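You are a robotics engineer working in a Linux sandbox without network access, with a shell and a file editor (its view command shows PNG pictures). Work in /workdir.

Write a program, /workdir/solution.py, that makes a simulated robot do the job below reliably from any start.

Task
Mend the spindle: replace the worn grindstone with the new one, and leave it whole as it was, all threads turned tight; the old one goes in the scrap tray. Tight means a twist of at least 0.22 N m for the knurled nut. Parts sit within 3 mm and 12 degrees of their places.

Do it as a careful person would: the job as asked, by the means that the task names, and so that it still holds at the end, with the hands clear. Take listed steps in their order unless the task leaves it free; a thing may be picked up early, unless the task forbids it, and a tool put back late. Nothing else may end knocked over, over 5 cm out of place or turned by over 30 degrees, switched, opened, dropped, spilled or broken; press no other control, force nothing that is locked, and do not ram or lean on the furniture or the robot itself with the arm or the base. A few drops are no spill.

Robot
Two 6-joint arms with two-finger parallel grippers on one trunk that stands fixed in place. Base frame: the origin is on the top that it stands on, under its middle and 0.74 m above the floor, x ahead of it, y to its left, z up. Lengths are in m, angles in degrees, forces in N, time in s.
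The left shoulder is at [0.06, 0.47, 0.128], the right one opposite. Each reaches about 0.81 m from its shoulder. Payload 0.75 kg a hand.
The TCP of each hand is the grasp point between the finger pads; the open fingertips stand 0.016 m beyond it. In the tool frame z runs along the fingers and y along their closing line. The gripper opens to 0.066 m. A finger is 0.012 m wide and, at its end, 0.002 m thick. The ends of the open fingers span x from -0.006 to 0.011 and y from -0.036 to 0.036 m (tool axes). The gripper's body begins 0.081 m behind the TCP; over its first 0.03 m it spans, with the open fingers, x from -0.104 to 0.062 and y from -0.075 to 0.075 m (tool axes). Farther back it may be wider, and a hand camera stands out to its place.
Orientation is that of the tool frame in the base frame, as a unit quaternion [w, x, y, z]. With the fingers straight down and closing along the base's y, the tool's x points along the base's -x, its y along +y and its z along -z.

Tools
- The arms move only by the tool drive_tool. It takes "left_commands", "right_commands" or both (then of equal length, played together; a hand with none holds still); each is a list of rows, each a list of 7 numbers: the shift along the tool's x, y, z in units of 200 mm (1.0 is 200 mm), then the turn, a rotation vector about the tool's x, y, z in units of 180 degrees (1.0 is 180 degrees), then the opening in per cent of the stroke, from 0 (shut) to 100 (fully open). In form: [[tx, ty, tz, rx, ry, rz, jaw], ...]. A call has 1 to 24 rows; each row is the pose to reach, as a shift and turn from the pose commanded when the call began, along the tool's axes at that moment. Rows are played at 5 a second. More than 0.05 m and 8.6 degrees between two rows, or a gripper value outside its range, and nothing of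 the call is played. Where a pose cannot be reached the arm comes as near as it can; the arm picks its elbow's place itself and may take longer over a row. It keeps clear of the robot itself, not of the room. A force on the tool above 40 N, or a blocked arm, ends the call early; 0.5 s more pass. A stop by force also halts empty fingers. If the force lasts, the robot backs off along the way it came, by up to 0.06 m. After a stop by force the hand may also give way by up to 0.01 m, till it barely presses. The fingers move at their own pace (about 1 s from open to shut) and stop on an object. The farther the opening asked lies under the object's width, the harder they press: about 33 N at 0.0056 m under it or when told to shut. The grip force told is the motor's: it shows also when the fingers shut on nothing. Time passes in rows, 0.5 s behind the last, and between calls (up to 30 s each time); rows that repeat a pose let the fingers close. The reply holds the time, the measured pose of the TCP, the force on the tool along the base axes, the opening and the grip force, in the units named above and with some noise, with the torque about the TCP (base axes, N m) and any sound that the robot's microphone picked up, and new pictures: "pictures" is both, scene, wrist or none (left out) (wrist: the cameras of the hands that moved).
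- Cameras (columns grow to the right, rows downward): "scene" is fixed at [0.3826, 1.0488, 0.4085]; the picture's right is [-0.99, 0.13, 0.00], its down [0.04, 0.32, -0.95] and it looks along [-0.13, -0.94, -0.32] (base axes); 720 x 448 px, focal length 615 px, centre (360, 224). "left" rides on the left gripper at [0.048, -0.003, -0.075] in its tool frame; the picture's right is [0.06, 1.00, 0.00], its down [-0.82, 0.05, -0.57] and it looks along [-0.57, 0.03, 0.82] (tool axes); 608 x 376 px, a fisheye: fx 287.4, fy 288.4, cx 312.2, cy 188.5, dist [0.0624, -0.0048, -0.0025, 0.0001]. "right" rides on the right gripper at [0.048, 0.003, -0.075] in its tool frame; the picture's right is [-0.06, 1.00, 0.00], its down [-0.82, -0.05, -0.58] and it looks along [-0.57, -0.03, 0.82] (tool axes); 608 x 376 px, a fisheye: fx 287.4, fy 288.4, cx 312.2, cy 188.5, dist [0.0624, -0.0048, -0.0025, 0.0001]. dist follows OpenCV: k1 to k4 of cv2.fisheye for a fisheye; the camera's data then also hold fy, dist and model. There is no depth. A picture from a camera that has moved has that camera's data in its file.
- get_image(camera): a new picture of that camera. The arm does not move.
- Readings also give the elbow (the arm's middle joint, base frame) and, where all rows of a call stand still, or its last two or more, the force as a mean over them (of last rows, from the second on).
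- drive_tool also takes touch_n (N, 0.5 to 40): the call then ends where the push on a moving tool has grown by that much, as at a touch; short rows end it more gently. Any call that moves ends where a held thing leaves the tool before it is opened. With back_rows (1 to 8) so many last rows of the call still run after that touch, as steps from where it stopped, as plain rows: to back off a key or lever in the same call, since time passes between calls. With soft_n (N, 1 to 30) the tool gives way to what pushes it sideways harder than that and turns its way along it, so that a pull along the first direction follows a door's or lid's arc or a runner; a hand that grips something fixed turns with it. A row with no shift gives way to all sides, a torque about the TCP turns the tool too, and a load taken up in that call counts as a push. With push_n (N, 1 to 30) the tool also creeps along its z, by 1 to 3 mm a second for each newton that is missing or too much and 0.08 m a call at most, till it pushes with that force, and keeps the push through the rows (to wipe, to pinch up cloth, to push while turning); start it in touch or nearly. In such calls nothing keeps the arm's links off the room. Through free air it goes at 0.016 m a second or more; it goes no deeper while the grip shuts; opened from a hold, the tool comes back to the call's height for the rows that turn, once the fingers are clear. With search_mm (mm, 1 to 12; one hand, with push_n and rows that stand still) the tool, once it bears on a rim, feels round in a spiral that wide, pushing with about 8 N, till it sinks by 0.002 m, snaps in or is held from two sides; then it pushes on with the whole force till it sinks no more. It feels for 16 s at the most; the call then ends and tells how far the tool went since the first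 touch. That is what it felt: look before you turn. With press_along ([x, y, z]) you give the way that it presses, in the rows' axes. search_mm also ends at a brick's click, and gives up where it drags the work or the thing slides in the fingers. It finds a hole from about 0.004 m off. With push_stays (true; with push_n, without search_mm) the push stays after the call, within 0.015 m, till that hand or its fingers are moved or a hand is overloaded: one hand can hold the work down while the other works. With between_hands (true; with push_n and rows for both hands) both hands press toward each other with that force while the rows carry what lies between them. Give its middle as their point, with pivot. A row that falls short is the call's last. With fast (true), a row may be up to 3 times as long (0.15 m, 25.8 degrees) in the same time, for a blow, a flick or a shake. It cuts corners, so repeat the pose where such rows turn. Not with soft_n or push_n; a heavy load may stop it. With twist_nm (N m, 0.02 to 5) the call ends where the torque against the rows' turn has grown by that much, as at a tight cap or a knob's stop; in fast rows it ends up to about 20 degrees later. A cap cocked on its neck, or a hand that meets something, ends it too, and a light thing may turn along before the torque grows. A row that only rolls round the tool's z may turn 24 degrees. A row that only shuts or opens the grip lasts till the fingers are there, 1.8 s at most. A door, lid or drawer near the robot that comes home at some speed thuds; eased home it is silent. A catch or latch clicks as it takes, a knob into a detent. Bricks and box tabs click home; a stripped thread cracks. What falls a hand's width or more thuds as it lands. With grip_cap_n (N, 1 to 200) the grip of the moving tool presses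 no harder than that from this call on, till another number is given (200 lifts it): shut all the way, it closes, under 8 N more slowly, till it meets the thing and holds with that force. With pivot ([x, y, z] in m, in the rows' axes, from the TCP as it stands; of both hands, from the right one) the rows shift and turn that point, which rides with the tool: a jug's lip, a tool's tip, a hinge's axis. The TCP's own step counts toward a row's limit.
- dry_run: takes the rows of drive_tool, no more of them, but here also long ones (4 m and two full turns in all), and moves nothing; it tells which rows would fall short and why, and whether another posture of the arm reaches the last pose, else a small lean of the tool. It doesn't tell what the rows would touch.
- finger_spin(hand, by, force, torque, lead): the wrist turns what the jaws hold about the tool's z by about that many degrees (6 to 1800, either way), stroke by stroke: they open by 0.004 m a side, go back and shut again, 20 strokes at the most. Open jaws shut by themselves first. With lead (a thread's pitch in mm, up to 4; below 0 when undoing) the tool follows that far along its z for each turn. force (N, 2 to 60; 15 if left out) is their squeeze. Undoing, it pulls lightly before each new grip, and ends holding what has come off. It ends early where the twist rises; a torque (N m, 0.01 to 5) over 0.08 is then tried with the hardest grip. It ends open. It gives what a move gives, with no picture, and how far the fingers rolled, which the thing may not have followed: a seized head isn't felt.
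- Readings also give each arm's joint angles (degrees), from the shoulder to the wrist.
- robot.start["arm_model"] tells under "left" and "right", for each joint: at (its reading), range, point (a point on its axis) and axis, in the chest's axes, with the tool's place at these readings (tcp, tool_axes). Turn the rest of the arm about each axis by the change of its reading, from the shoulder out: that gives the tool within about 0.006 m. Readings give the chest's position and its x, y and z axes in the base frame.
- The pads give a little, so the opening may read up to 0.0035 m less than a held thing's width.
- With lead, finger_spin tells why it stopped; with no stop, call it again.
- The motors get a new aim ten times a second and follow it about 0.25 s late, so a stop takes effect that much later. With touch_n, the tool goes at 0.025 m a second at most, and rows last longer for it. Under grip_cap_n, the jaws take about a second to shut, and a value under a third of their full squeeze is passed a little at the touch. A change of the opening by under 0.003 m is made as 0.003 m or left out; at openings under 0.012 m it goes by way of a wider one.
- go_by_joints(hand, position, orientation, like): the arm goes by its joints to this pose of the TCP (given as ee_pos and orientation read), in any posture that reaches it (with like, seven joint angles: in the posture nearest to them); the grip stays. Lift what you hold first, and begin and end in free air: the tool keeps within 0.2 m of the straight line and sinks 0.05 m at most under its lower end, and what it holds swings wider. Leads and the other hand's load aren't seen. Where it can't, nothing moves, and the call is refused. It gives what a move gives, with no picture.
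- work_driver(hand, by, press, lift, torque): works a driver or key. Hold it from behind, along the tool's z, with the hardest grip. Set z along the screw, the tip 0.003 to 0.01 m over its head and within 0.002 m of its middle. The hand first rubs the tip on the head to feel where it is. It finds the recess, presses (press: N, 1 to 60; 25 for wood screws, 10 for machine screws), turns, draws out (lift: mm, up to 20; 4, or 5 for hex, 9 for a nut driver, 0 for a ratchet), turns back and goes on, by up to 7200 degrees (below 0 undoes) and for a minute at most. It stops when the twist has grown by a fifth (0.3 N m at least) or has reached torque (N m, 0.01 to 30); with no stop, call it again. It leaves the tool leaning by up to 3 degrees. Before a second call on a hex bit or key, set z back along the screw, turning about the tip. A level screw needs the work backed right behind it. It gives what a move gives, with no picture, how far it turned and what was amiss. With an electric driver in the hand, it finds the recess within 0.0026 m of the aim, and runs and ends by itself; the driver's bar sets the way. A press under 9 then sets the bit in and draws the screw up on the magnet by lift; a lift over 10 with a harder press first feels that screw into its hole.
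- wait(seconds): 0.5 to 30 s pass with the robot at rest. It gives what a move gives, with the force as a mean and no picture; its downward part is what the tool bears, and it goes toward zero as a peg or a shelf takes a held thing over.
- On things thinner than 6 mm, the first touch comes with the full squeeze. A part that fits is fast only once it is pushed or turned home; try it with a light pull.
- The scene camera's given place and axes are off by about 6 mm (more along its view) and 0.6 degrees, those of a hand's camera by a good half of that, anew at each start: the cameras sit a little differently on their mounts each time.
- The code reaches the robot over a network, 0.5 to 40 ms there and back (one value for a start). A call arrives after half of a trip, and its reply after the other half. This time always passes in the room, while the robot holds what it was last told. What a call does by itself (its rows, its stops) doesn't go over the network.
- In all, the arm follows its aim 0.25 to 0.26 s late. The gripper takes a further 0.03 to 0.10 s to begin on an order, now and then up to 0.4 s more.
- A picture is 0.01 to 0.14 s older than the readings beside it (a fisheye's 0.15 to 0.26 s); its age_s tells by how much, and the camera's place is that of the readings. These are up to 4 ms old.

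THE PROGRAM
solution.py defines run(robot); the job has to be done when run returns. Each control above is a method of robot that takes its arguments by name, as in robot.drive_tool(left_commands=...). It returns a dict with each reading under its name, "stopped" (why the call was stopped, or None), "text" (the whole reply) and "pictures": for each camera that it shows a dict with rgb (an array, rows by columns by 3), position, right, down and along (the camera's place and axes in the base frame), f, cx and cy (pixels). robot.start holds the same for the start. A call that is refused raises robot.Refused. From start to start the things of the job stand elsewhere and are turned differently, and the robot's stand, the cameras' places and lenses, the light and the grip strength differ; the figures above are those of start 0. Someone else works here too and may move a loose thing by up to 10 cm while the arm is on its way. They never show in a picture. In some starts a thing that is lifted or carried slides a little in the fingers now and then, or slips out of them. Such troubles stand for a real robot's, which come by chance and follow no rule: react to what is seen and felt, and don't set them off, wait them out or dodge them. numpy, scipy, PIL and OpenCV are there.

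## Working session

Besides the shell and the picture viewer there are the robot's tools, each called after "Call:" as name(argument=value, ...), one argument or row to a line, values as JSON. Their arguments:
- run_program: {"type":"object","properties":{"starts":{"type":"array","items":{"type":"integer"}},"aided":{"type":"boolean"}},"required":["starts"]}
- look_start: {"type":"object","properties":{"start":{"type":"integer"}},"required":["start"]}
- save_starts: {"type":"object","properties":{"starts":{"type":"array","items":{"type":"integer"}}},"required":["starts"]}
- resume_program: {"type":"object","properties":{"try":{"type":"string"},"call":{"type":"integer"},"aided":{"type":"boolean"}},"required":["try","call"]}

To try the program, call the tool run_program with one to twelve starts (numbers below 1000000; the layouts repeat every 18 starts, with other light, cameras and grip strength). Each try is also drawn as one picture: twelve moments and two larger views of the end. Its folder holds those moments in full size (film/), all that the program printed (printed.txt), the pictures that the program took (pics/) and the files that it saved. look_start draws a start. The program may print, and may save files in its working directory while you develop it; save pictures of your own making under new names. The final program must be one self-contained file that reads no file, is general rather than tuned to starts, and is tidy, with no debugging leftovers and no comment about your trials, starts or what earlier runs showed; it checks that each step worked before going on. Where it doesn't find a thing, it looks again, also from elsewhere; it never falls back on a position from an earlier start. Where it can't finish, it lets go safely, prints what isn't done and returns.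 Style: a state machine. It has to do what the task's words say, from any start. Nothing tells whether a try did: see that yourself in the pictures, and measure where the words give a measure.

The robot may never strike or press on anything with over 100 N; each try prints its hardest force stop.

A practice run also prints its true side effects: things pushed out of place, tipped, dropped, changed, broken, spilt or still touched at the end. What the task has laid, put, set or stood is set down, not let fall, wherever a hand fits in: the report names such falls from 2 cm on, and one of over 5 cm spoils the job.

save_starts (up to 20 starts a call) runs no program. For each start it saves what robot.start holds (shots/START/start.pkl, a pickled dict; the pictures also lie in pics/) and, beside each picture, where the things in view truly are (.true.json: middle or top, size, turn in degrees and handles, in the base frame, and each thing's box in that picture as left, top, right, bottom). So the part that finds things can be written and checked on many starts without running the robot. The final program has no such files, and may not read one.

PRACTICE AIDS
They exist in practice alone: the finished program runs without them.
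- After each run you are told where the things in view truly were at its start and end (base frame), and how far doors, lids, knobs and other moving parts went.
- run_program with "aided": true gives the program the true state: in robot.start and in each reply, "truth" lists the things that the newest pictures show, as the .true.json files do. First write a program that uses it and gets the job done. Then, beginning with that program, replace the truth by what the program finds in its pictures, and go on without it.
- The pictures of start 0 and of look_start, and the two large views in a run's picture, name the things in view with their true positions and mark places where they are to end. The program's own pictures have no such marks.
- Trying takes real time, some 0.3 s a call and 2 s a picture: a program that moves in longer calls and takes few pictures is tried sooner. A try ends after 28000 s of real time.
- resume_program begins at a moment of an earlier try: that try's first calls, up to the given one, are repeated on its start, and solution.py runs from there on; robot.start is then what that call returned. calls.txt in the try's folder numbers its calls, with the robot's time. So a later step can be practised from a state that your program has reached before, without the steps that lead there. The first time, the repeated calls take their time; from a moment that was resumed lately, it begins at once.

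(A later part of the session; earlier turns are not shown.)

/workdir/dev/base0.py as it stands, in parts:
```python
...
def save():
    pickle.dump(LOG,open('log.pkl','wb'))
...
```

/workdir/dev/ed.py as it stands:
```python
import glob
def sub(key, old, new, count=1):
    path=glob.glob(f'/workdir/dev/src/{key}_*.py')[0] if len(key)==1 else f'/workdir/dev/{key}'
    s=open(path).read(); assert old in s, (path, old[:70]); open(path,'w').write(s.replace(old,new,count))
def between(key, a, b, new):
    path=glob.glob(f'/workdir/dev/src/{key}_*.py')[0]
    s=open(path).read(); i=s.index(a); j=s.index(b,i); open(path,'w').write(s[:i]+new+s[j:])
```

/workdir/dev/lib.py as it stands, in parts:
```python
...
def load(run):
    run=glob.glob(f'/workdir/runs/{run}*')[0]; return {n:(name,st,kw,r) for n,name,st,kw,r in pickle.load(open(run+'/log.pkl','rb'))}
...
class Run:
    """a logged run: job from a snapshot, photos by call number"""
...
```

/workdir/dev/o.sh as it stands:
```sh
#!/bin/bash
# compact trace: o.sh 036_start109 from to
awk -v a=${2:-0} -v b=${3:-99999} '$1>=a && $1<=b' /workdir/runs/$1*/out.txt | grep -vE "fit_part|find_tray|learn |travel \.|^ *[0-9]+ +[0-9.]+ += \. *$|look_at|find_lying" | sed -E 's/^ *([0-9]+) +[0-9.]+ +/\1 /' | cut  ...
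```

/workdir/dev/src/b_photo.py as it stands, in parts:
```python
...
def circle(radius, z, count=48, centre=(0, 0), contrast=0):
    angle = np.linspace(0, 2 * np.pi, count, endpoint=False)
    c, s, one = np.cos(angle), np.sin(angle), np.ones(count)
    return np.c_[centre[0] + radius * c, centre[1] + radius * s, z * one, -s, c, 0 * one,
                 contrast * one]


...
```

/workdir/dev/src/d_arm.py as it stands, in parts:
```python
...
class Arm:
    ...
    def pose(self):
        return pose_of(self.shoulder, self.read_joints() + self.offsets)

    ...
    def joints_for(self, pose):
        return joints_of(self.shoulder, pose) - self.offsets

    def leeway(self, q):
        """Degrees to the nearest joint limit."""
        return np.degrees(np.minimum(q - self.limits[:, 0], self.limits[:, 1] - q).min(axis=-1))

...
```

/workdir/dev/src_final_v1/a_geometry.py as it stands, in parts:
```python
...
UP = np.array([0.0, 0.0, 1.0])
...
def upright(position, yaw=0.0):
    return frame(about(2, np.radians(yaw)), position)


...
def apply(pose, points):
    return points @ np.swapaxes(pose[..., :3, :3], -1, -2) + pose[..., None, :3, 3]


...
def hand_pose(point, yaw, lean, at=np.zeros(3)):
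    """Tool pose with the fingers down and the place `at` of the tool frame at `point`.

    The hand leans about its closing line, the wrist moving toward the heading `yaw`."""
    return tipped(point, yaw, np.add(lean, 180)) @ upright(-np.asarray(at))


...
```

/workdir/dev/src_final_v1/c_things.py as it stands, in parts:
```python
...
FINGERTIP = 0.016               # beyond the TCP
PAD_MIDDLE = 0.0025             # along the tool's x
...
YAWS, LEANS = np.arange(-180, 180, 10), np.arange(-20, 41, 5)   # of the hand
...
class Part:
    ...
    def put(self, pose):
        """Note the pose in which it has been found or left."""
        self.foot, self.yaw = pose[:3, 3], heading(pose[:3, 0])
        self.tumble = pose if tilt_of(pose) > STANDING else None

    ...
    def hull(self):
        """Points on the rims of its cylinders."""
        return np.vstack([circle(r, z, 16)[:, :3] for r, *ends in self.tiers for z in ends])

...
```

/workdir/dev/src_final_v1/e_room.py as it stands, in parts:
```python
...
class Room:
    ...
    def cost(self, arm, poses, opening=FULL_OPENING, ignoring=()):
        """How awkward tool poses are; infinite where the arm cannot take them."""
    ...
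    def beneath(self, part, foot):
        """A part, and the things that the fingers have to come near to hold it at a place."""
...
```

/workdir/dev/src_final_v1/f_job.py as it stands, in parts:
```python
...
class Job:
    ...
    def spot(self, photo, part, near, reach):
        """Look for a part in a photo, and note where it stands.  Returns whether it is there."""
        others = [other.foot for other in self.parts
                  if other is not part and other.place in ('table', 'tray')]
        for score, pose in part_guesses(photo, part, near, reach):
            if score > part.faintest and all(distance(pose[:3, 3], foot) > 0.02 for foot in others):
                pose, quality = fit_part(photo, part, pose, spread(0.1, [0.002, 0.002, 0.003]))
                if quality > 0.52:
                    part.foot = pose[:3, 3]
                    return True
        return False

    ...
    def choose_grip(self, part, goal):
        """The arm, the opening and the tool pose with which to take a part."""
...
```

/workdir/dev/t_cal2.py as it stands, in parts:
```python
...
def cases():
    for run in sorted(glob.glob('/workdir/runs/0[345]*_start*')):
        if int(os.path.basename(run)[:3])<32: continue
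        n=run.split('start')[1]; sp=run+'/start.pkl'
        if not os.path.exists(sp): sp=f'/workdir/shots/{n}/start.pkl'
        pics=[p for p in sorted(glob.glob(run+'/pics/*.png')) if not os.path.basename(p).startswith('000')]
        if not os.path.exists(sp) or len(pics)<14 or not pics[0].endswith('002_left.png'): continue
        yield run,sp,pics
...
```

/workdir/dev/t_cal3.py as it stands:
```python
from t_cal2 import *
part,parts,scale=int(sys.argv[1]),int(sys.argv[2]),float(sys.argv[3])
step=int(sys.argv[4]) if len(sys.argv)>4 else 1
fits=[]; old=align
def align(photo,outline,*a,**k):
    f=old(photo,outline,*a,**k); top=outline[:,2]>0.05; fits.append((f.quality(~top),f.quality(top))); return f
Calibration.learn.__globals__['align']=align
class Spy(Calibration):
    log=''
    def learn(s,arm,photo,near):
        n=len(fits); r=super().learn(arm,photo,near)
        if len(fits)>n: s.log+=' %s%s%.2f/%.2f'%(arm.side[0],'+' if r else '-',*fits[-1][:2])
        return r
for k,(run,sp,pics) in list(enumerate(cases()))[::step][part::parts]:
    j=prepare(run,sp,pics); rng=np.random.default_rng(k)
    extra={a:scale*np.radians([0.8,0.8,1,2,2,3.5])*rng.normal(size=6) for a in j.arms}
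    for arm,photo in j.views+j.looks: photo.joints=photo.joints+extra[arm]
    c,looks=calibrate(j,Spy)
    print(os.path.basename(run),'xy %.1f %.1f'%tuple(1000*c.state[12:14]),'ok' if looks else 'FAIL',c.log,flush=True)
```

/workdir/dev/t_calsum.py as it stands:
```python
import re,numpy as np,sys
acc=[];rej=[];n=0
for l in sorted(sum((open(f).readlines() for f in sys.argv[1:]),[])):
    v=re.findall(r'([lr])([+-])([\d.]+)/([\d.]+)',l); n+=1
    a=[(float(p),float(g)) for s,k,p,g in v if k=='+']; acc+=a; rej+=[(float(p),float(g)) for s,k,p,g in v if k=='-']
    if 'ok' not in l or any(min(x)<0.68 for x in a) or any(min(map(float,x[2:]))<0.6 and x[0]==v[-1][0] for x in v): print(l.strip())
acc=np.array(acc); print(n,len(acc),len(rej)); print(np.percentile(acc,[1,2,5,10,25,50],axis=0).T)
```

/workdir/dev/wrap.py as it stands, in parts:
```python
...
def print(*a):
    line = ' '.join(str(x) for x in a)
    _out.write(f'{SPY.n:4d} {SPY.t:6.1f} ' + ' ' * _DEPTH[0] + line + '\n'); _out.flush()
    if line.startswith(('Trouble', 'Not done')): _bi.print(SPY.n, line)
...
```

```bash
cd /workdir/dev && python3 - <<'E'
from ed import *
sub('f',"""            part.foot = pose[:3, 3]
        return quality > 0.3
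""","""            part.foot = pose[:3, 3]
        return quality > 0.3 or self.spot(photo, part, part.foot, 0.02)
""")
E
cat t_mc.py t_mcw.py x8.py; python3 slips.py 2>/dev/null | tail -70 | cut -c1-200
```

```text
"""how often does a dropped part lie where no grip exists?"""
from lib import *
import time
rng=np.random.default_rng(1)
runs={}
for d in sorted(glob.glob('/workdir/runs/049_start*')+glob.glob('/workdir/runs/050_start*')):
    runs.setdefault(int(d[-3:])%18,d.split('/')[-1])
cases=[]
def main(which,count):
  tot=[0,0]
  for lay,name in sorted(runs.items()):
    R=Run(name,{'guard':'nut_off','new':'new_in'}.get(which,'worn_out')); j=R.job; room=j.room; p=getattr(j,which); spot=p.foot.copy(); bad=0; n=0
    if which=='worn': spot=room.tray[:3,3]
    for a in j.arms: a.load=None
    while n<count:
        s=np.clip(rng.uniform(-.5,1.3),0,1); at=(room.spindle[:3,3]*(1-s)+spot*s)*[1,1,0]
        a=rng.uniform(0,360)
        if which=='guard':
            r=rng.uniform(.05,.15) if s<.3 else rng.uniform(.04,.1); h=a+rng.normal(0,50); tilt=rng.choice([80,90])
        else:
            r=rng.exponential(.05)+.01; h=rng.uniform(0,360); tilt=rng.choice({'nut':[0,90,180,180],'flange':[0,0,180,150]}.get(which,[0,0,0,90]))
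        mid=at+r*np.array([np.cos(np.radians(a)),np.sin(np.radians(a)),0])
        pose=upright(mid)@p.grounded(tipped(np.zeros(3),h,tilt)@upright(-p.height/2*UP))
        pts=apply(pose,np.r_[p.hull(),p.hull()*[1,1,.5]])
        loc=apply(inverse(room.spindle),pts); on=(abs(loc[:,:2])<PLATE_HALF).all(axis=1)
        if on.mean()>.6: pose=raised(pose,PLATE_TOP); pts=pts+PLATE_TOP*UP
        if room.gaps(pts,[p]).min()<0.0005: continue
        p.put(pose); p.place='table'; p.tried=(); n+=1
        try: j.choose_grip(p,'spindle' if which!='worn' else 'tray')
        except Setback: bad+=1; cases.append((name,which,pose,False))
        else: cases.append((name,which,pose,True))
    print(lay,f'{bad}/{n}',end=' | ',flush=True); tot[0]+=bad; tot[1]+=n
  print(which,tot)
if __name__=='__main__':
    main(sys.argv[1],int(sys.argv[2])); pickle.dump(cases,open(f'/tmp/mc_{sys.argv[1]}.pkl','wb'))
from lib import *
import collections
J={}
for which in sys.argv[1:]:
    cases=[c for c in pickle.load(open(f'/tmp/mc_{which}.pkl','rb')) if not c[3]]; C=collections.Counter()
    for name,_,pose,ok in cases:
        key=(name,which)
        if key not in J: J[key]=Run(name,{'guard':'nut_off','new':'new_in'}.get(which,'worn_out')).job
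        j=J[key]; p=getattr(j,which); room=j.room; p.put(pose); p.place='table'
        ig=room.beneath(p,p.middle); F=lambda c:np.isfinite(c).any()
        if p.tumbled:
            g=p.tumbled_grips(); lean=lean_of(g)
            later=np.c_[[releases(p,inverse(x)@p.pose)[1].min() for x in g[:,0]]]
            A=[dict(at=room.cost(a,g,p.tight_opening,ig),ap=room.cost(a,p.approach(g),FULL_OPENING,ig),ov=room.cost(a,p.over(g),p.tight_opening,ig),reach=np.where(a.leeway(a.joints_for(g))>1.4,0,np.inf)) for a in j.arms]
            L=lambda m:np.where(lean<m,0,np.inf)
            tests=[('lean60',lambda c:c['at']+c['ap']+later+L(60)),('no right',lambda c:c['at']+c['ap']+L(43)),('no appr',lambda c:c['at']+c['ov']+later+L(43)),
                   ('lean60+no right',lambda c:c['at']+c['ap']+L(60)),('only at',lambda c:c['at']),('reach only',lambda c:c['reach'])]
            tag='T'
        else:
            A=[]; 
            for a in j.arms:
                g=p.grip(p.foot,YAWS,np.c_[np.arange(-40,61,5)]); lean=lean_of(g)
                A.append(dict(at=room.cost(a,g,p.opening,ig),up=room.cost(a,raised(g,CLEAR_HEIGHT),p.width,ig),lo=room.cost(a,raised(g,.05),p.width,ig),reach=np.where(a.leeway(a.joints_for(g))>1.4,0,np.inf)))
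            L=lambda a,b:np.where((lean>a-1)&(lean<b+1),0,np.inf)
            tests=[('low lift',lambda c:c['at']+c['lo']+L(-20,40)),('lean50',lambda c:c['at']+c['up']+L(-30,50)),('lean60',lambda c:c['at']+c['up']),('only at',lambda c:c['at']),('reach only',lambda c:c['reach'])]
            tag='U'
        res=[t for t,f in tests if any(F(f(c)) for c in A)]
        near=distance(p.middle,j.guard.middle)<.2 and which!='guard'
        if near and not res[:-1]:
            ig=ig+[j.guard]
            if any(F(room.cost(a,g,p.tight_opening,ig)) for a in j.arms): res=['guard in way']
        C[tag,res[0] if res else 'none']+=1
    print(which,len(cases),sorted(C.items()))


_plain_run = run
def run(robot):
    """the real flow, with drops injected while parts are carried"""
    rng = np.random.default_rng(int(robot.start['left_ee_pos'][0] * 1e4) + int(robot.start['right_ee_pos'][1] * -1e4))
    plain = Arm.drive
    todo = {name: int(rng.integers(0, 2)) for name in rng.choice(DROPS, 2, replace=False, p=[.3, .25, .25, .1, .1]).tolist()}
    def drive(arm, aims, **o):
        if arm.load and arm.load.name in todo and len(aims) > 8 and not arm.load.tumbled and _sys._getframe(2).f_code.co_name == 'travel':
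            poses = pose_of(arm.shoulder, np.asarray(aims)); z = (poses @ arm.hold)[:, 2, 3]
            ks = np.nonzero(z[:-2] > 0.06)[0]
            if len(ks):
                todo[arm.load.name] -= 1
                if todo[arm.load.name] < 0:
                    del todo[arm.load.name]; k = rng.choice(ks)
                    _bi.print(SPY.n, 'INJECT', arm.load.name); print('INJECT', arm.load.name)
                    if k > 8: plain(arm, aims[:k - 6]); poses = poses[k - 6:]; k = 6
                    poses = poses[:k + 3]; base = inverse(pose_of(arm.shoulder, arm.aim))
                    steps = np.array([step_of(base @ p) for p in poses])
                    jaw = np.where(np.arange(len(steps)) >= k, min(100, 100 * (arm.load.width + 0.004) / FULL_OPENING), 0)
                    arm.reading = robot.drive_tool(**{arm.side + '_commands': np.c_[steps[:, 3:] / .2, steps[:, :3] / np.pi, jaw].tolist()})
                    arm.aim = joints_of(arm.shoulder, poses[-1]) if not arm.reading['stopped'] else arm.read_joints()
                    raise Setback('injected drop')
        return plain(arm, aims, **o)
    Arm.drive = drive
    extra = [int(rng.integers(0, 3))]
    face, turn = Job.face_guard, Job.turn_nut
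    def face_guard(job):
        face(job)
        if extra[0] == 1 and job.state is State.GUARD_ON and not job.guard.tumbled:
            extra[0] = 0; job.guard.yaw += 18; _bi.print(SPY.n, 'INJECT yaw'); print('INJECT yaw')
    def turn_nut(job, *a, **k):
        r = turn(job, *a, **k)
        if extra[0] == 2 and job.state is State.NUT_DOWN:
            extra[0] = 0; _bi.print(SPY.n, 'INJECT cocked'); print('INJECT cocked'); return True
        return r
    Job.face_guard, Job.turn_nut = face_guard, turn_nut
    _plain_run(robot)
DROPS = ('guard', 'nut', 'flange', 'new stone', 'worn stone')
```

```bash
cd /workdir && cat runs/04[6-9]*/printed.txt runs/05*/printed.txt | grep -vE "^calls|INJECT" | sed -E 's/^[0-9]+ //; s/[0-9.]+ N m/X/; s/row [0-9]+/row N/; s/(left|right)/L/g' | cut -c1-170 | sort | uniq -c | sort -rn; python3 - <<'E'
import pickle
L=pickle.load(open('/workdir/runs/054_start1024/log.pkl','rb'))
for n,name,st,kw,r in L[::-1]:
    t=[x for x in r.get('truth',[]) if 'nut' in x['name']]
    if t: print(n,t); break
E
```

```text
     44 Trouble while trying to tighten the nut: the nut took only X
      7 Trouble while trying to unscrew the nut: the fingers have not closed on the nut
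      6 Trouble while trying to unscrew the nut: the L arm did not get there: stopped in row N (L hand): the held thing L the tool; the commanded pose is now the measured one
      6 Trouble while trying to fit the guard: the L arm did not get there: stopped in row N (L hand): the held thing L the tool; the commanded pose is now the measured one
      5 Trouble while trying to take off the guard: no pose within reach is clear of the things around
      4 Trouble while trying to take off the guard: the L arm did not get there: stopped in row N (L hand): the held thing L the tool; the commanded pose is now the measured one
      4 Trouble while trying to put the worn stone in the scrap tray: the L arm did not get there: stopped in row N (L hand): the held thing L the tool; the commanded pose is now
      4 Trouble while trying to fit the new stone: the L arm did not get there: stopped in row N (L hand): the held thing L the tool; the commanded pose is now the measured one
      3 Trouble while trying to take off the guard: the L arm finds no free way
      3 Trouble while trying to start the nut on its thread: the L arm did not get there: stopped in row N (L hand): the held thing L the tool; the commanded pose is now the meas
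      3 Trouble while trying to start the nut on its thread: injected force stop
      3 Trouble while trying to fit the flange: the L arm did not get there: stopped in row N (L hand): the held thing L the tool; the commanded pose is now the measured one
      3 Trouble while trying to fit the flange: injected force stop
      2 Trouble while trying to take off the guard: the guard does not sit well in the hand
      2 Trouble while trying to fit the guard: injected force stop
      2 Not done: take off the guard; unscrew the nut; take off the flange; put the worn stone in the scrap tray; fit the new stone; fit the flange; start the nut on its thread; 
      1 Trouble: the L arm finds no free way
      1 Trouble while trying to unscrew the nut: injected force stop
      1 Trouble while trying to take off the guard: the guard does not come to stand
      1 Trouble while trying to take off the guard: the L arm is at the end of its reach
      1 Trouble while trying to take off the flange: injected force stop
      1 Trouble while trying to fit the new stone: the new stone does not come to stand
      1 Trouble while trying to fit the new stone: the L arm did not get there: stopped in row N (L hand): the force on the tool passed its limit at 43 N (the readings are from a
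      1 Trouble while trying to fit the new stone: injected force stop
      1 Trouble while trying to check that all is in place: the L arm did not get there: stopped in row N (L hand): the held thing L the tool; the commanded pose is now the measu
      1 Not done: unscrew the nut; take off the flange; put the worn stone in the scrap tray; fit the new stone; fit the flange; start the nut on its thread; run the nut down; ti
      1 Not done: check that all is in place
549 [{'name': 'knurled nut', 'centre': [0.247, 0.177, 0.107], 'size': [0.034, 0.034, 0.014], 'yaw': -60.0, 'tilt': 0, 'foot_top_z': [0.1, 0.114]}]
```

```bash
cd /workdir/dev && cat > t_anom.py <<'E'
import glob,re,sys,collections,numpy as np
pat=sys.argv[1] if len(sys.argv)>1 else '0(4[6-9]|5)'
S=collections.defaultdict(list)
V=lambda s:np.array(eval(s))
for f in sorted(glob.glob('/workdir/runs/*/out.txt')):
    run=f.split('/')[3]
    if not re.match(pat,run): continue
    L=open(f).readlines(); T=''.join(L); state=''
    cnt=collections.Counter()
    for l in L:
        w=l.split()
        if len(w)<3: continue
        if len(w)==3 and l[12]!=' ': state=w[2]
        cnt[w[2]]+=1
        if w[2]=='choose_stroke':
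            m=re.search(r'err(\([^)]*\))',l)
            if m: S['spindle err'].append((np.linalg.norm(V(m.group(1))),run))
            S['spots (neg)'].append((-int(re.search(r'spots (\d+)',l).group(1)),run))
            S['leaflet none'].append(('leaflet None' in l,run))
            S['one arm gauged'].append((len(re.search(r'gauged (\[.*?\])',l).group(1))<11,run))
        if w[2]=='settle': S['settle xy'].append((np.linalg.norm(V(re.search(r'miss (\([^)]*\))',l).group(1))[:2]),run+':'+w[0]))
        if w[2]=='wring': S['wring (neg)'].append((-float(w[-1]),run+':'+w[0])); S['wring'].append((float(w[-1]),run+':'+w[0]))
        if w[2]=='check_hold':
            m=re.search(r'tip ([\d.]+)',l)
            if m: S['tip '+w[4]].append((float(m.group(1)),run+':'+w[0]))
        if w[2]=='put' and 'true' in l and 'tilt 0 to' in l:
            a,b=re.findall(r'(?:mid|true) (\([^)]*\))',l)
            d=V(a)-V(b); S['put xy '+w[3]].append((np.linalg.norm(d[:2]),run+':'+w[0])); S['put z '+w[3]].append((abs(d[2]),run+':'+w[0]))
    for k in ('feel_for_hole','slide_on','take_hold','seek','examine','face_guard','recover','park','turn_nut','wring','survey','gauge','press'): S['n '+k].append((cnt[k],run))
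for k,v in S.items():
    v.sort(reverse=True); x=[a for a,b in v]
    print(f'{k:16s} n{len(v):4d} med {np.median(x):.2f} p90 {np.percentile(np.array(x,float),90):.2f} |',' '.join(f'{a:.3g}@{b.replace("_start","_")}' for a,b in v[:5]))
E
python3 t_anom.py
```

```text
spindle err      n  62 med 3.81 p90 6.68 | 11.9@050_250 8.41@047_215 8.23@048_233 8.09@046_197 7.65@048_221
spots (neg)      n  62 med -601.00 p90 -540.40 | -515@050_252 -527@050_246 -528@048_223 -530@046_192 -531@046_187
leaflet none     n  62 med 0.00 p90 0.00 | 0@054_1024 0@052_1014 0@050_257 0@050_256 0@050_255
one arm gauged   n  62 med 0.00 p90 0.00 | 0@054_1024 0@052_1014 0@050_257 0@050_256 0@050_255
settle xy        n 878 med 0.51 p90 0.81 | 1.7@050_255:450 1.43@052_1014:300 1.2@048_232:314 1.2@046_190:375 1.17@049_235:177
tip guard        n 295 med 0.90 p90 1.80 | 92.2@049_244:531 91.7@049_244:529 90.7@049_244:503 89.2@048_221:623 88.6@048_221:625
put xy guard     n  71 med 4.36 p90 8.71 | 17.9@048_233:60 17.6@047_215:65 14.4@049_240:617 12.4@050_251:65 11.6@048_219:78
put z guard      n  71 med 0.90 p90 3.40 | 15.5@049_240:617 13.5@048_219:78 4.9@050_257:53 4.5@048_221:635 3.7@048_217:61
tip nut          n 285 med 0.20 p90 6.50 | 179@048_232:432 178@048_232:430 178@049_238:318 174@049_238:316 170@049_238:288
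put xy nut       n  58 med 4.02 p90 8.35 | 12@050_251:181 11.6@047_215:169 11.3@046_197:241 10.6@048_233:196 10.4@050_250:215
put z nut        n  58 med 2.20 p90 5.23 | 6.6@049_240:193 6.6@049_239:163 6.2@049_242:165 6.1@052_1014:217 5.5@046_195:219
tip flange       n 257 med 0.10 p90 1.00 | 20.4@050_257:353 10.2@050_249:377 10.1@050_257:351 10.1@050_249:375 9.7@050_248:356
put xy flange    n 112 med 4.30 p90 7.38 | 12.6@050_251:219 11.6@046_197:275 11.1@047_215:197 10.8@050_248:209 9.8@050_250:411
put z flange     n 112 med 3.50 p90 5.69 | 10.2@049_242:193 10@046_188:197 7.1@048_224:349 7@048_224:225 6.8@046_192:196
tip worn         n 159 med 0.10 p90 1.10 | 1.9@049_237:309 1.8@048_229:290 1.7@048_227:248 1.5@050_251:246 1.3@049_245:231
put xy worn      n  72 med 3.47 p90 8.06 | 14.8@046_197:311 13.2@048_233:263 13.1@047_215:232 10.6@050_250:291 10.5@049_239:228
put z worn       n  72 med 3.40 p90 6.50 | 10.6@048_224:257 8.6@046_188:229 7.7@049_242:223 7.4@047_204:302 7.1@049_240:250
tip new          n 194 med 0.60 p90 1.60 | 11.4@050_247:356 8.6@050_247:354 3.8@054_1024:264 3.2@046_187:264 2.5@048_232:286
put xy new       n  87 med 4.44 p90 7.28 | 226@046_190:265 10.3@050_250:330 10@050_250:376 8.78@050_248:283 8.78@048_230:293
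put z new        n  87 med 2.40 p90 4.32 | 60.5@046_190:265 7.2@048_224:318 5.9@050_247:322 5.8@049_242:256 5.7@049_239:268
wring (neg)      n 105 med -0.38 p90 -0.28 | -0.237@050_255:598 -0.241@049_235:476 -0.257@046_188:498 -0.262@049_245:580 -0.27@046_191:477
wring            n 105 med 0.38 p90 0.43 | 0.482@047_204:571 0.467@048_229:546 0.452@049_245:595 0.448@048_217:456 0.446@050_255:612
n feel_for_hole  n  62 med 0.00 p90 0.00 | 0@054_1024 0@052_1014 0@050_257 0@050_256 0@050_255
n slide_on       n  62 med 4.00 p90 4.90 | 10@049_240 5@048_232 5@048_227 5@048_226 5@048_223
n take_hold      n  62 med 10.00 p90 12.00 | 17@049_240 15@048_232 14@049_238 14@048_221 14@047_209
n seek           n  62 med 0.50 p90 2.90 | 6@049_238 5@046_197 4@049_244 4@048_221 3@048_232
n examine        n  62 med 0.00 p90 2.90 | 6@049_238 5@046_197 4@049_244 4@048_221 3@048_232
n face_guard     n  62 med 2.00 p90 4.00 | 15@049_240 6@049_244 6@048_221 4@048_233 4@048_232
n recover        n  62 med 2.00 p90 4.00 | 7@048_219 7@046_197 5@050_253 5@049_244 4@050_246
n park           n  62 med 4.00 p90 5.00 | 8@046_197 7@049_238 7@047_209 6@049_245 6@048_232
n turn_nut       n  62 med 16.00 p90 29.00 | 33@052_1014 33@046_186 31@050_255 31@049_237 31@047_204
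n wring          n  62 med 1.00 p90 3.00 | 3@050_253 3@049_244 3@049_235 3@048_233 3@048_230
n survey         n  62 med 1.00 p90 1.00 | 2@050_250 1@054_1024 1@052_1014 1@050_257 1@050_256
n gauge          n  62 med 1.00 p90 1.00 | 3@050_250 1@054_1024 1@052_1014 1@050_257 1@050_256
n press          n  62 med 1.00 p90 1.00 | 7@049_240 2@048_232 2@048_227 2@048_226 2@048_223
```

```bash
cd /workdir && grep -vE "find_tray|travel|look_at|= \. *$" runs/050_start250/out.txt | sed -n 1,60p | cut -c1-260; grep start250 /tmp/cal_old.txt /tmp/cal_new.txt; dev/o.sh 049_start240 560 900 170 | grep -vE "settle|spot|check_hold|track" | head -70
```

```text
   0    0.0 survey 
  22   26.6 gauge 
  24   40.2  learn . right . (233.7,170.4,12.0) = True 
  24   40.2  learn . left . (243.7,180.6,12.0) = False 
  24   40.2  learn . left . (243.7,180.6,12.0) = True 
  24   40.2  learn . left . (243.7,180.6,12.0) = True 
  24   40.2  learn . left . (243.7,180.6,12.0) = False 
  24   40.2  learn . left . (243.7,180.6,12.0) = True 
  24   40.2  learn . right . (243.7,180.6,12.0) = False 
  24   40.2  learn . right . (243.7,180.6,12.0) = False 
  24   40.2  learn . right . (243.7,180.6,12.0) = True 
  24   40.2  learn . right . (243.7,180.6,12.0) = False 
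  24   40.2  learn . right . (243.7,180.6,12.0) = False 
  28   49.3  learn . left . (243.7,180.6,12.0) = False 
  28   49.3  The spindle does not show clearly
  28   49.3 = State.GAUGE 
  28   49.3 gauge 
  31   56.2  learn . right . (243.7,180.6,12.0) = True 
  31   56.2  learn . left . (240.9,174.9,12.0) = False 
  31   56.2  learn . left . (240.9,174.9,12.0) = True 
  31   56.2  learn . left . (240.9,174.9,12.0) = True 
  31   56.2  learn . left . (240.9,174.9,12.0) = False 
  31   56.2  learn . left . (240.9,174.9,12.0) = True 
  31   56.2  learn . right . (240.9,174.9,12.0) = False 
  31   56.2  learn . right . (240.9,174.9,12.0) = False 
  31   56.2  learn . right . (240.9,174.9,12.0) = True 
  31   56.2  learn . right . (240.9,174.9,12.0) = False 
  31   56.2  learn . right . (240.9,174.9,12.0) = False 
  34   64.9  learn . left . (240.9,174.9,12.0) = False 
  34   64.9  The spindle does not show clearly
  34   64.9 = State.SURVEY 
  34   64.9 survey 
  55   91.5 gauge 
  58  105.8  learn . left . (237.8,168.9,12.0) = True 
  58  105.8  learn . left . (255.8,193.7,12.0) = False 
  58  105.8  learn . left . (255.8,193.7,12.0) = False 
  58  105.8  learn . left . (255.8,193.7,12.0) = True 
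  58  105.8  learn . left . (255.8,193.7,12.0) = True 
  58  105.8  learn . left . (255.8,193.7,12.0) = True 
  58  105.8  learn . right . (255.8,193.7,12.0) = False 
  58  105.8  learn . right . (255.8,193.7,12.0) = False 
  58  105.8  learn . right . (255.8,193.7,12.0) = False 
  58  105.8  learn . right . (255.8,193.7,12.0) = True 
  58  105.8  learn . right . (255.8,193.7,12.0) = False 
  60  109.0  learn . left . (255.8,193.7,12.0) = True 
  60  109.0   fit_part . new stone (79.6,86.2,0.0)@0 . = ((78.2,86.8,-0.7)@-0, 0.9647) 
  60  109.0  spot . new stone (51.6,80.6,0.0) 0.06 = True (78.2,86.8,-0.7) err(9.2,4.8,-0.7) tilt 0 yaw 17.0
  60  109.0  choose_stroke  = None left gauged ['left', 'right'] stroke (np.int64(160), np.int64(440)) lean 0  spindle (258.1,183.2,0.0)@-135 err(10.1,6.2,0.0) tilt 0 yaw -135.0 tray (462.9,403.1,0.0)@48 leaflet (466.4,85.6,0.0)@-124 spots 555 offs [-0.8   1.2
  60  109.0 guard_off 
  60  109.0  take guard table
  60  109.0   choose_grip guard table = (left, 0.048, (259.3,181.1,148.5) y-60/l-0) 
  60  109.0   take_hold left guard (259.3,181.1,148.5) y-60/l-0 0.048
  62  120.2     fit_part . guard (258.1,183.2,12.0)@-135 . = ((257.8,181.0,12.5)@-135, 0.9259) 
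  62  120.2    track . guard = True (257.8,181.0,12.5) err(9.8,4.0,0.5) tilt 0 yaw -135.0
  71  128.0    settle left (259.0,178.9,169.5) y-60/l-0 = None miss (-0.0,0.4,3.5) 0.5deg
  72  128.0     fit_part . guard (257.8,181.0,12.5)@-135 . = ((258.2,180.6,12.9)@-135, 0.9205) 
  72  128.0    track . guard = True (258.2,180.6,12.9) err(10.2,3.6,0.9) tilt 0 yaw -135.0
  78  132.6    lower left (259.5,178.4,149.4) y-60/l-0 5 = False miss (-0.1,0.4,0.2) F [0.4, -1.1, 2.2]
  80  133.9     fit_part . guard (258.2,180.6,12.9)@-135 . = ((257.8,179.8,13.7)@-135, 0.9199) 
  80  133.9     fit_part . guard (258.2,180.6,6.9)@-135 . = ((257.8,179.7,13.7)@-135, 0.9281) 
574 lower left (150.8,102.9,137.2) y-2/l10 5 = True miss (0.5,-0.4,15.9) F [-0.6, 0.2, 6.1]
582 ** stopped: None heard: snap
583 press left (150.8,102.9,149.2) y-2/l10 35 = True miss (0.1,-0.1,2.2) F [14.9, 11.4, 13.4, 15.9, 18.5, 20.5, 23.9, 3.5]
583 = True 
583 = True 
583 = left 
583 put guard (148.2,101.5,17.5)@90 = None tilt 1 to 141 mid (148.2,101.5,85.0) true (150.0,100.0,80.0) tilt 0
585 let_go left spindle = None 
586 check 
586 face_guard 
589 The guard does not sit in its place
589 = State.GUARD_ON 
589 guard_on 
589 bring guard spindle
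589 take guard spindle
589 face_guard 
591 choose_grip guard spindle = (left, 0.048, (145.8,102.5,144.9) y-0/l10) 
591 take_hold left guard (145.8,102.5,144.9) y-0/l10 0.048
612 lower left (150.3,103.5,150.9) y0/l10 5 = False miss (-0.5,-0.0,0.4) F [-0.1, -1.4, 2.9]
614 = True w 0.0252 hold (-21.6,-0.4,133.9)
615 ** stopped: stopped in row 10 (left hand): the held thing left the tool; the commanded pose is now the measured one heard: pop
615 Trouble while trying to fit the guard: the left arm did not get there: stopped in row 10 (left hand): the held thing left the tool; the commanded pose is now the meas
615 recover 
617 guard_on 
617 seek guard
617 put guard (148.0,102.4,12.0)@93 = None tilt 0 to 0 mid (148.0,102.4,79.5) true (162.0,99.0,95.0) tilt 24
629 examine guard (160.6,102.7,96.1)
634 put guard (131.8,102.7,31.3)@10 = None tilt 23 to -2 mid (158.4,102.0,93.4) true (162.0,99.0,95.0) tilt 24
634 = True 
634 bring guard spindle
634 take guard spindle
634 face_guard 
634 choose_grip guard spindle = (left, 0.066, (186.8,101.2,157.4) y-1/l13) 
634 take_hold left guard (186.8,101.2,157.4) y-1/l13 0.066
649 lower left (187.0,102.4,160.3) y-1/l14 5 = False miss (0.1,-0.4,-2.3) F [1.0, -2.2, 2.1]
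651 = True w 0.0252 hold (27.0,0.6,132.1)
653 = left 
653 park left spindle
655 set_down left (300.0,199.9,0.1)@0
664 lower left (303.2,199.2,114.2) y-10/l-10 5 = True miss (2.4,0.0,22.6) F [-1.3, 1.4, 5.7]
664 put guard (302.8,199.3,1.7)@-0 = None tilt 0 to 117 mid (302.8,199.3,69.2) true (308.0,197.0,68.0) tilt 1
666 let_go left table = None 
666 take guard spindle
666 seek guard
669 examine guard (300.3,199.6,68.8)
673 put guard (300.6,201.0,0.5)@0 = None tilt 1 to -130 mid (300.6,201.0,68.0) true (307.0,197.0,68.0) tilt 0
673 = True 
673 face_guard 
675 choose_grip guard spindle = (left, 0.048, (304.0,200.0,138.5) y-0/l10) 
675 take_hold left guard (304.0,200.0,138.5) y-0/l10 0.048
688 lower left (304.4,200.2,136.9) y-0/l10 5 = False miss (1.0,1.2,-0.7) F [-0.8, 1.1, 1.9]
690 = True w 0.0249 hold (-19.2,-0.5,132.6)
691 = left 
691 fit_on left
693 slide_on left (151.4,103.3,149.1) y1/l10
731 lower left (151.4,103.3,137.1) y1/l10 5 = True miss (-0.1,-0.6,12.9) F [-0.4, 0.4, 7.6]
739 ** stopped: None heard: snap
740 press left (151.4,103.3,149.1) y1/l10 35 = True miss (-0.0,-0.0,-0.3) F [10.8, 14.7, 16.6, 16.5, 17.4, 20.3, 20.3, 5.8]
740 = True 
740 = True 
740 = left 
740 put guard (147.1,101.8,15.0)@90 = None tilt 1 to 128 mid (147.1,101.8,82.5) true (150.0,100.0,80.0) tilt 0
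742 let_go left spindle = None 
743 check 
743 face_guard 
747 The guard does not sit in its place
747 = State.GUARD_ON 
747 guard_on 
747 bring guard spindle
747 take guard spindle
```

```bash
cd /workdir/dev && ls ../runs/050_start250/pics | head -12 | tr '\n' ' '; sed -i "s/or not pics\[0\].endswith('002_left.png')/or not pics[0].endswith(('002_left.png','003_left.png'))/" t_cal2.py && python3 - <<'E'
from t_cal2 import *
C=list(cases()); print(len(C))
done={l.split()[0] for l in open('/tmp/cal_new.txt')}
print([os.path.basename(c[0]) for c in C if os.path.basename(c[0]) not in done])
E
sed -i 's/^for k,(run,sp,pics) in list(enumerate(cases()))\[::step\]\[part::parts\]:/done={l.split()[0] for l in open(os.environ.get("SKIP","\/dev\/null"))}\nfor k,(run,sp,pics) in [x for x in enumerate(cases()) if os.path.basename(x[1][0]) not in done][::step][part::parts]:/' t_cal3.py
export OMP_NUM_THREADS=1 OPENBLAS_NUM_THREADS=1 SKIP=/tmp/cal_new.txt; time (timeout 560 python3 t_cal3.py 0 2 0 > /tmp/c0.txt 2>&1 &  timeout 560 python3 t_cal3.py 1 2 0 > /tmp/c1.txt 2>&1; wait); python3 t_calsum.py /tmp/c0.txt /tmp/c1.txt; grep start250 /tmp/c?.txt
```

```text
000_left.json 000_left.png 000_right.json 000_right.png 000_scene.json 000_scene.png 003_left.json 003_left.png 005_left.json 005_left.png 008_left.json 008_left.png 151
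['032_start60', '032_start64', '032_start70', '032_start71', '033_start72', '033_start74', '033_start79', '034_start100', '034_start107', '034_start92', '034_start94', '035_start100', '035_start107', '035_start92', '035_start94', '036_start115', '036_start119', '041_start127', '043_start150', '043_start153', '043_start156', '043_start160', '043_start173', '046_start187', '046_start189', '047_start198', '047_start200', '047_start204', '047_start209', '047_start215', '048_start221', '048_start224', '049_start234', '049_start236', '050_start250', '051_start1008', '051_start1014', '051_start1017', '052_start1014', '053_start1025']
032_start60 xy 142.7 100.0 ok  r+0.82/0.89 l+0.94/0.97 l+0.94/0.93 l+0.94/0.62 l+1.00/0.80 r+0.94/0.72 r+0.98/0.83 r+0.96/0.80 r-0.05/0.21 l+0.90/0.86 l+0.98/0.85
035_start107 xy 252.8 -101.3 ok  l+0.98/0.84 l+0.87/0.60 l+0.99/0.83 r-0.89/0.90 r+0.83/0.81 r+0.97/0.79 r+0.91/0.70 r+0.96/0.87 r+0.97/0.79 r+1.00/0.78
043_start150 xy 144.1 100.4 ok  r+0.87/0.86 l+0.92/0.92 l+0.94/0.92 l+0.94/0.67 l+0.91/0.83 r+0.91/0.71 r+0.93/0.74 r+0.94/0.80 r+0.67/0.90 l+0.90/0.85 l+0.99/0.90
047_start204 xy 143.9 99.8 ok  r+0.90/0.92 l+1.00/0.92 l+0.94/0.89 l+0.95/0.70 l+0.90/0.80 r+0.85/0.63 r+0.96/0.87 r+0.67/0.84 l+0.91/0.81 l+0.95/0.89
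051_start1014 xy 144.7 101.1 ok  r+0.91/0.90 l+0.98/0.90 l+0.99/0.90 l+0.94/0.67 l+0.98/0.73 r+0.90/0.78 r+0.95/0.90 r+0.94/0.79 r-0.54/0.88 l+0.90/0.78 l+1.00/0.83
052_start1014 xy 143.8 100.7 ok  r+0.86/0.94 l+1.00/0.92 l+0.98/0.90 l+0.94/0.69 l+0.94/0.76 r+0.90/0.74 r+0.96/0.94 r-0.96/0.63 r+0.66/0.87 l+0.91/0.80 l+1.00/0.82
40 338 25
[[0.7011 0.7848 0.86   0.9    0.93   0.96  ]
 [0.67   0.69   0.72   0.76   0.82   0.88  ]]
/tmp/c0.txt:050_start250 xy 248.3 178.0 ok  r+0.92/0.83 l-0.97/0.90 l+0.90/0.86 l+0.97/0.93 l+0.99/0.94 l+0.98/0.92 r+0.93/0.84 l+1.00/0.82 r+1.00/0.72
real	4m3.193s
user	7m4.197s
sys	0m48.898s
```

```bash
cd /workdir && ls runs/051_start1014/film runs/051_start1014/pics | tr '\n' ' ' | cut -c1-900; python3 - <<'E'
from PIL import Image
import glob
fs=sorted(glob.glob('/workdir/runs/051_start1014/film/*.png'))[-3:-1]+sorted(glob.glob('/workdir/runs/051_start1014/pics/*left.png'))[-2:]
ims=[Image.open(f).convert('RGB').resize((720,448)) for f in fs]
m=Image.new('RGB',(1440,896))
for k,i in enumerate(ims): m.paste(i,((k%2)*720,(k//2)*448))
m.save('/workdir/view/m.png')
E
```

```text
runs/051_start1014/film: 00_0s.png 01_15s.png 02_37s.png 03_61s.png 04_71s.png 05_85s.png 06_96s.png 07_114s.png 08_130s.png 09_162s.png 10_188s.png 11_208s.png  runs/051_start1014/pics: 000_left.json 000_left.png 000_right.json 000_right.png 000_scene.json 000_scene.png 003_left.json 003_left.png 005_left.json 005_left.png 008_left.json 008_left.png 010_left.json 010_left.png 012_left.json 012_left.png 016_right.json 016_right.png 018_right.json 018_right.png 021_right.json 021_right.png 023_right.json 023_right.png 025_right.json 025_right.png 028_right.json 028_right.png 032_left.json 032_left.png 034_left.json 034_left.png 037_left.json 037_left.png 051_left.json 051_left.png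 060_left.json 060_left.png 066_left.json 066_left.png 068_left.json 068_left.png 071_left.json 071_left.png 073_left.json 073_left.png 076_left.json 076_left.png 079_left.json 079_left.png 081_left.json 081_left
```

View /workdir/view/m.png

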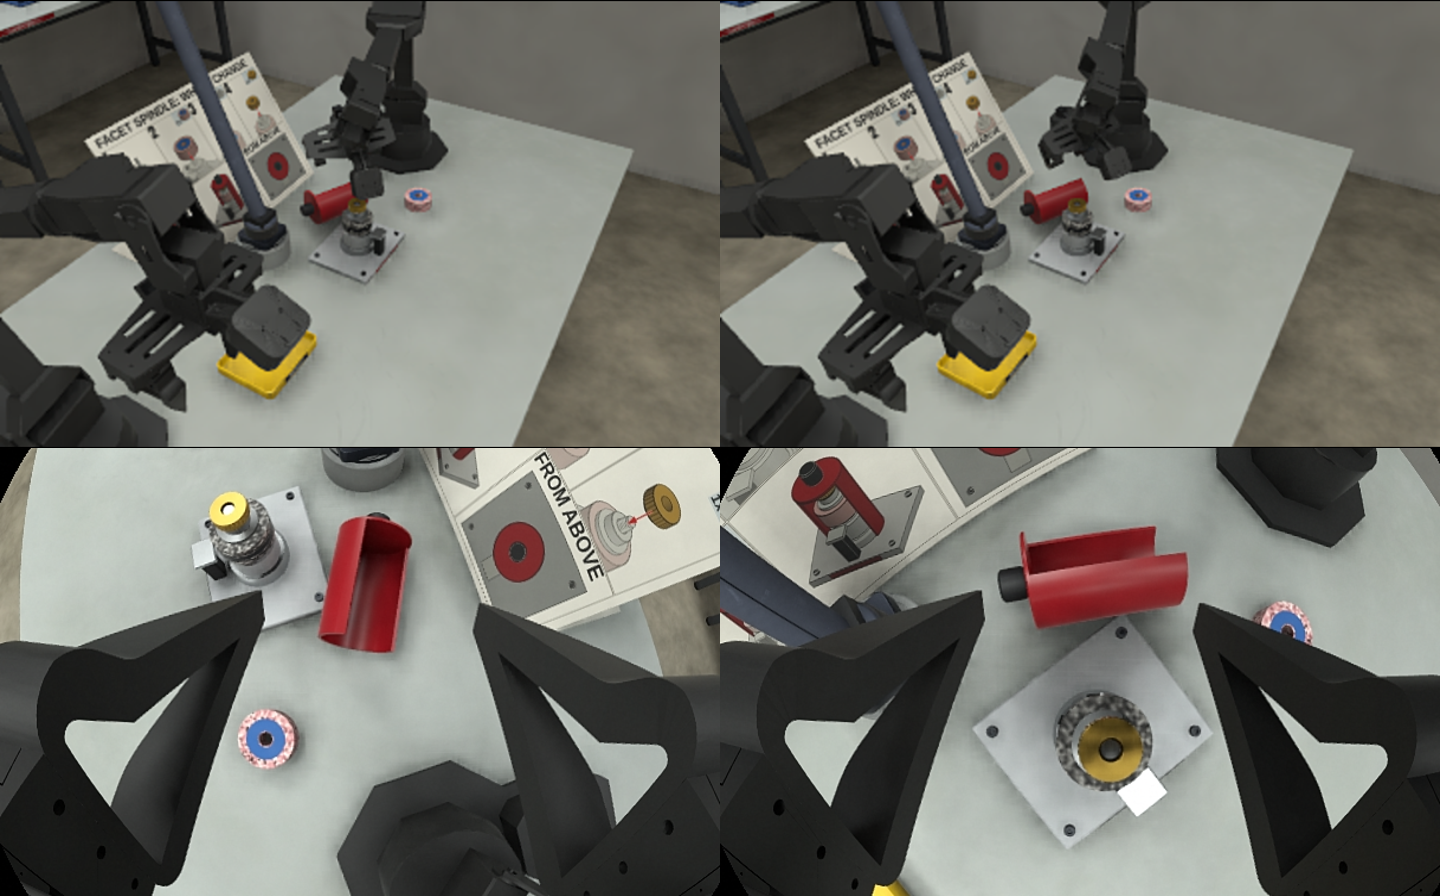

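```bash
cd /workdir/dev && ls -la /tmp/mc_*.pkl; cat > t_rake.py <<'E'
from lib import *
import collections,time
J={}
def grip_cost(j,p,goal):
    try: j.choose_grip(p,goal); return 0
    except Setback: return np.inf
for which in sys.argv[1:]:
    cases=[c for c in pickle.load(open(f'/tmp/mc_{which}.pkl','rb')) if not c[3]]; C=collections.Counter(); t0=time.time()
    for name,_,pose,ok in cases[:60]:
        key=(name,which)
        if key not in J: J[key]=Run(name,{'guard':'nut_off','new':'new_in'}.get(which,'worn_out')).job
        j=J[key]; p=getattr(j,which); room=j.room; p.put(pose); p.place='table'; pose=p.pose
        for a in j.arms: a.load=None
        ig=room.beneath(p,p.middle)
        touch=apply(pose,[min(p.height/2,0.025)*UP])[0]
        tips=hand_pose(touch,YAWS,np.c_[np.arange(-30,61,5)],[PAD_MIDDLE,0,FINGERTIP])
        here=[room.cost(a,tips,0,ig) for a in j.arms]
        if not np.isfinite(here).any():
            C['no touch', 'reach' if max(a.leeway(a.joints_for(tips)).max() for a in j.arms)<1.4 else 'cramped']+=1; continue
        shifts=np.vstack([circle(r,0,16)[:,:3] for r in (0.04,0.08,0.14)])
        swept=apply(pose,p.hull())+np.multiply.outer(np.linspace(0.15,1,7),shifts)[:,:,None]
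        loose=[q for q in j.parts if q.flat]+[p]
        gaps=room.gaps(swept,loose).min(axis=(0,2)); res='no way'
        for shift in shifts[gaps>-0.002]:
            c=[h+room.cost(a,upright(shift)@tips,0,ig)+room.cost(a,upright(shift/2)@tips,0,ig) for a,h in zip(j.arms,here)]
            if not np.isfinite(c).any(): continue
            p.put(upright(shift)@pose); ok=np.isfinite(grip_cost(j,p,'spindle')); p.put(pose)
            res='no grip after'
            if ok: res='ok %.2f'%np.linalg.norm(shift); break
        C[res]+=1
    print(which,len(cases),sorted(C.items(),key=str),round(time.time()-t0),flush=True)
E
export OMP_NUM_THREADS=1 OPENBLAS_NUM_THREADS=1; (python3 t_rake.py guard flange > /tmp/r0.txt 2>&1 & python3 t_rake.py nut new > /tmp/r1.txt 2>&1; wait); cat /tmp/r0.txt /tmp/r1.txt
```

```text
-rw-r--r-- 1 agent agent 46353 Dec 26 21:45 /tmp/mc_flange.pkl
-rw-r--r-- 1 agent agent 77123 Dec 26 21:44 /tmp/mc_guard.pkl
-rw-r--r-- 1 agent agent 61752 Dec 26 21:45 /tmp/mc_new.pkl
-rw-r--r-- 1 agent agent 77121 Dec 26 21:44 /tmp/mc_nut.pkl
guard 68 [('no grip after', 7), ('ok 0.04', 27), ('ok 0.08', 17), ('ok 0.14', 9)] 105
flange 15 [('no way', 3), ('ok 0.04', 4), (('no touch', 'cramped'), 8)] 2
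nut 29 [('no grip after', 1), ('no way', 1), ('ok 0.04', 12), ('ok 0.08', 4), ('ok 0.14', 1), (('no touch', 'cramped'), 9), (('no touch', 'reach'), 1)] 19
new 34 [('no grip after', 1), ('no way', 1), ('ok 0.04', 22), ('ok 0.14', 1), (('no touch', 'cramped'), 4), (('no touch', 'reach'), 5)] 13
```

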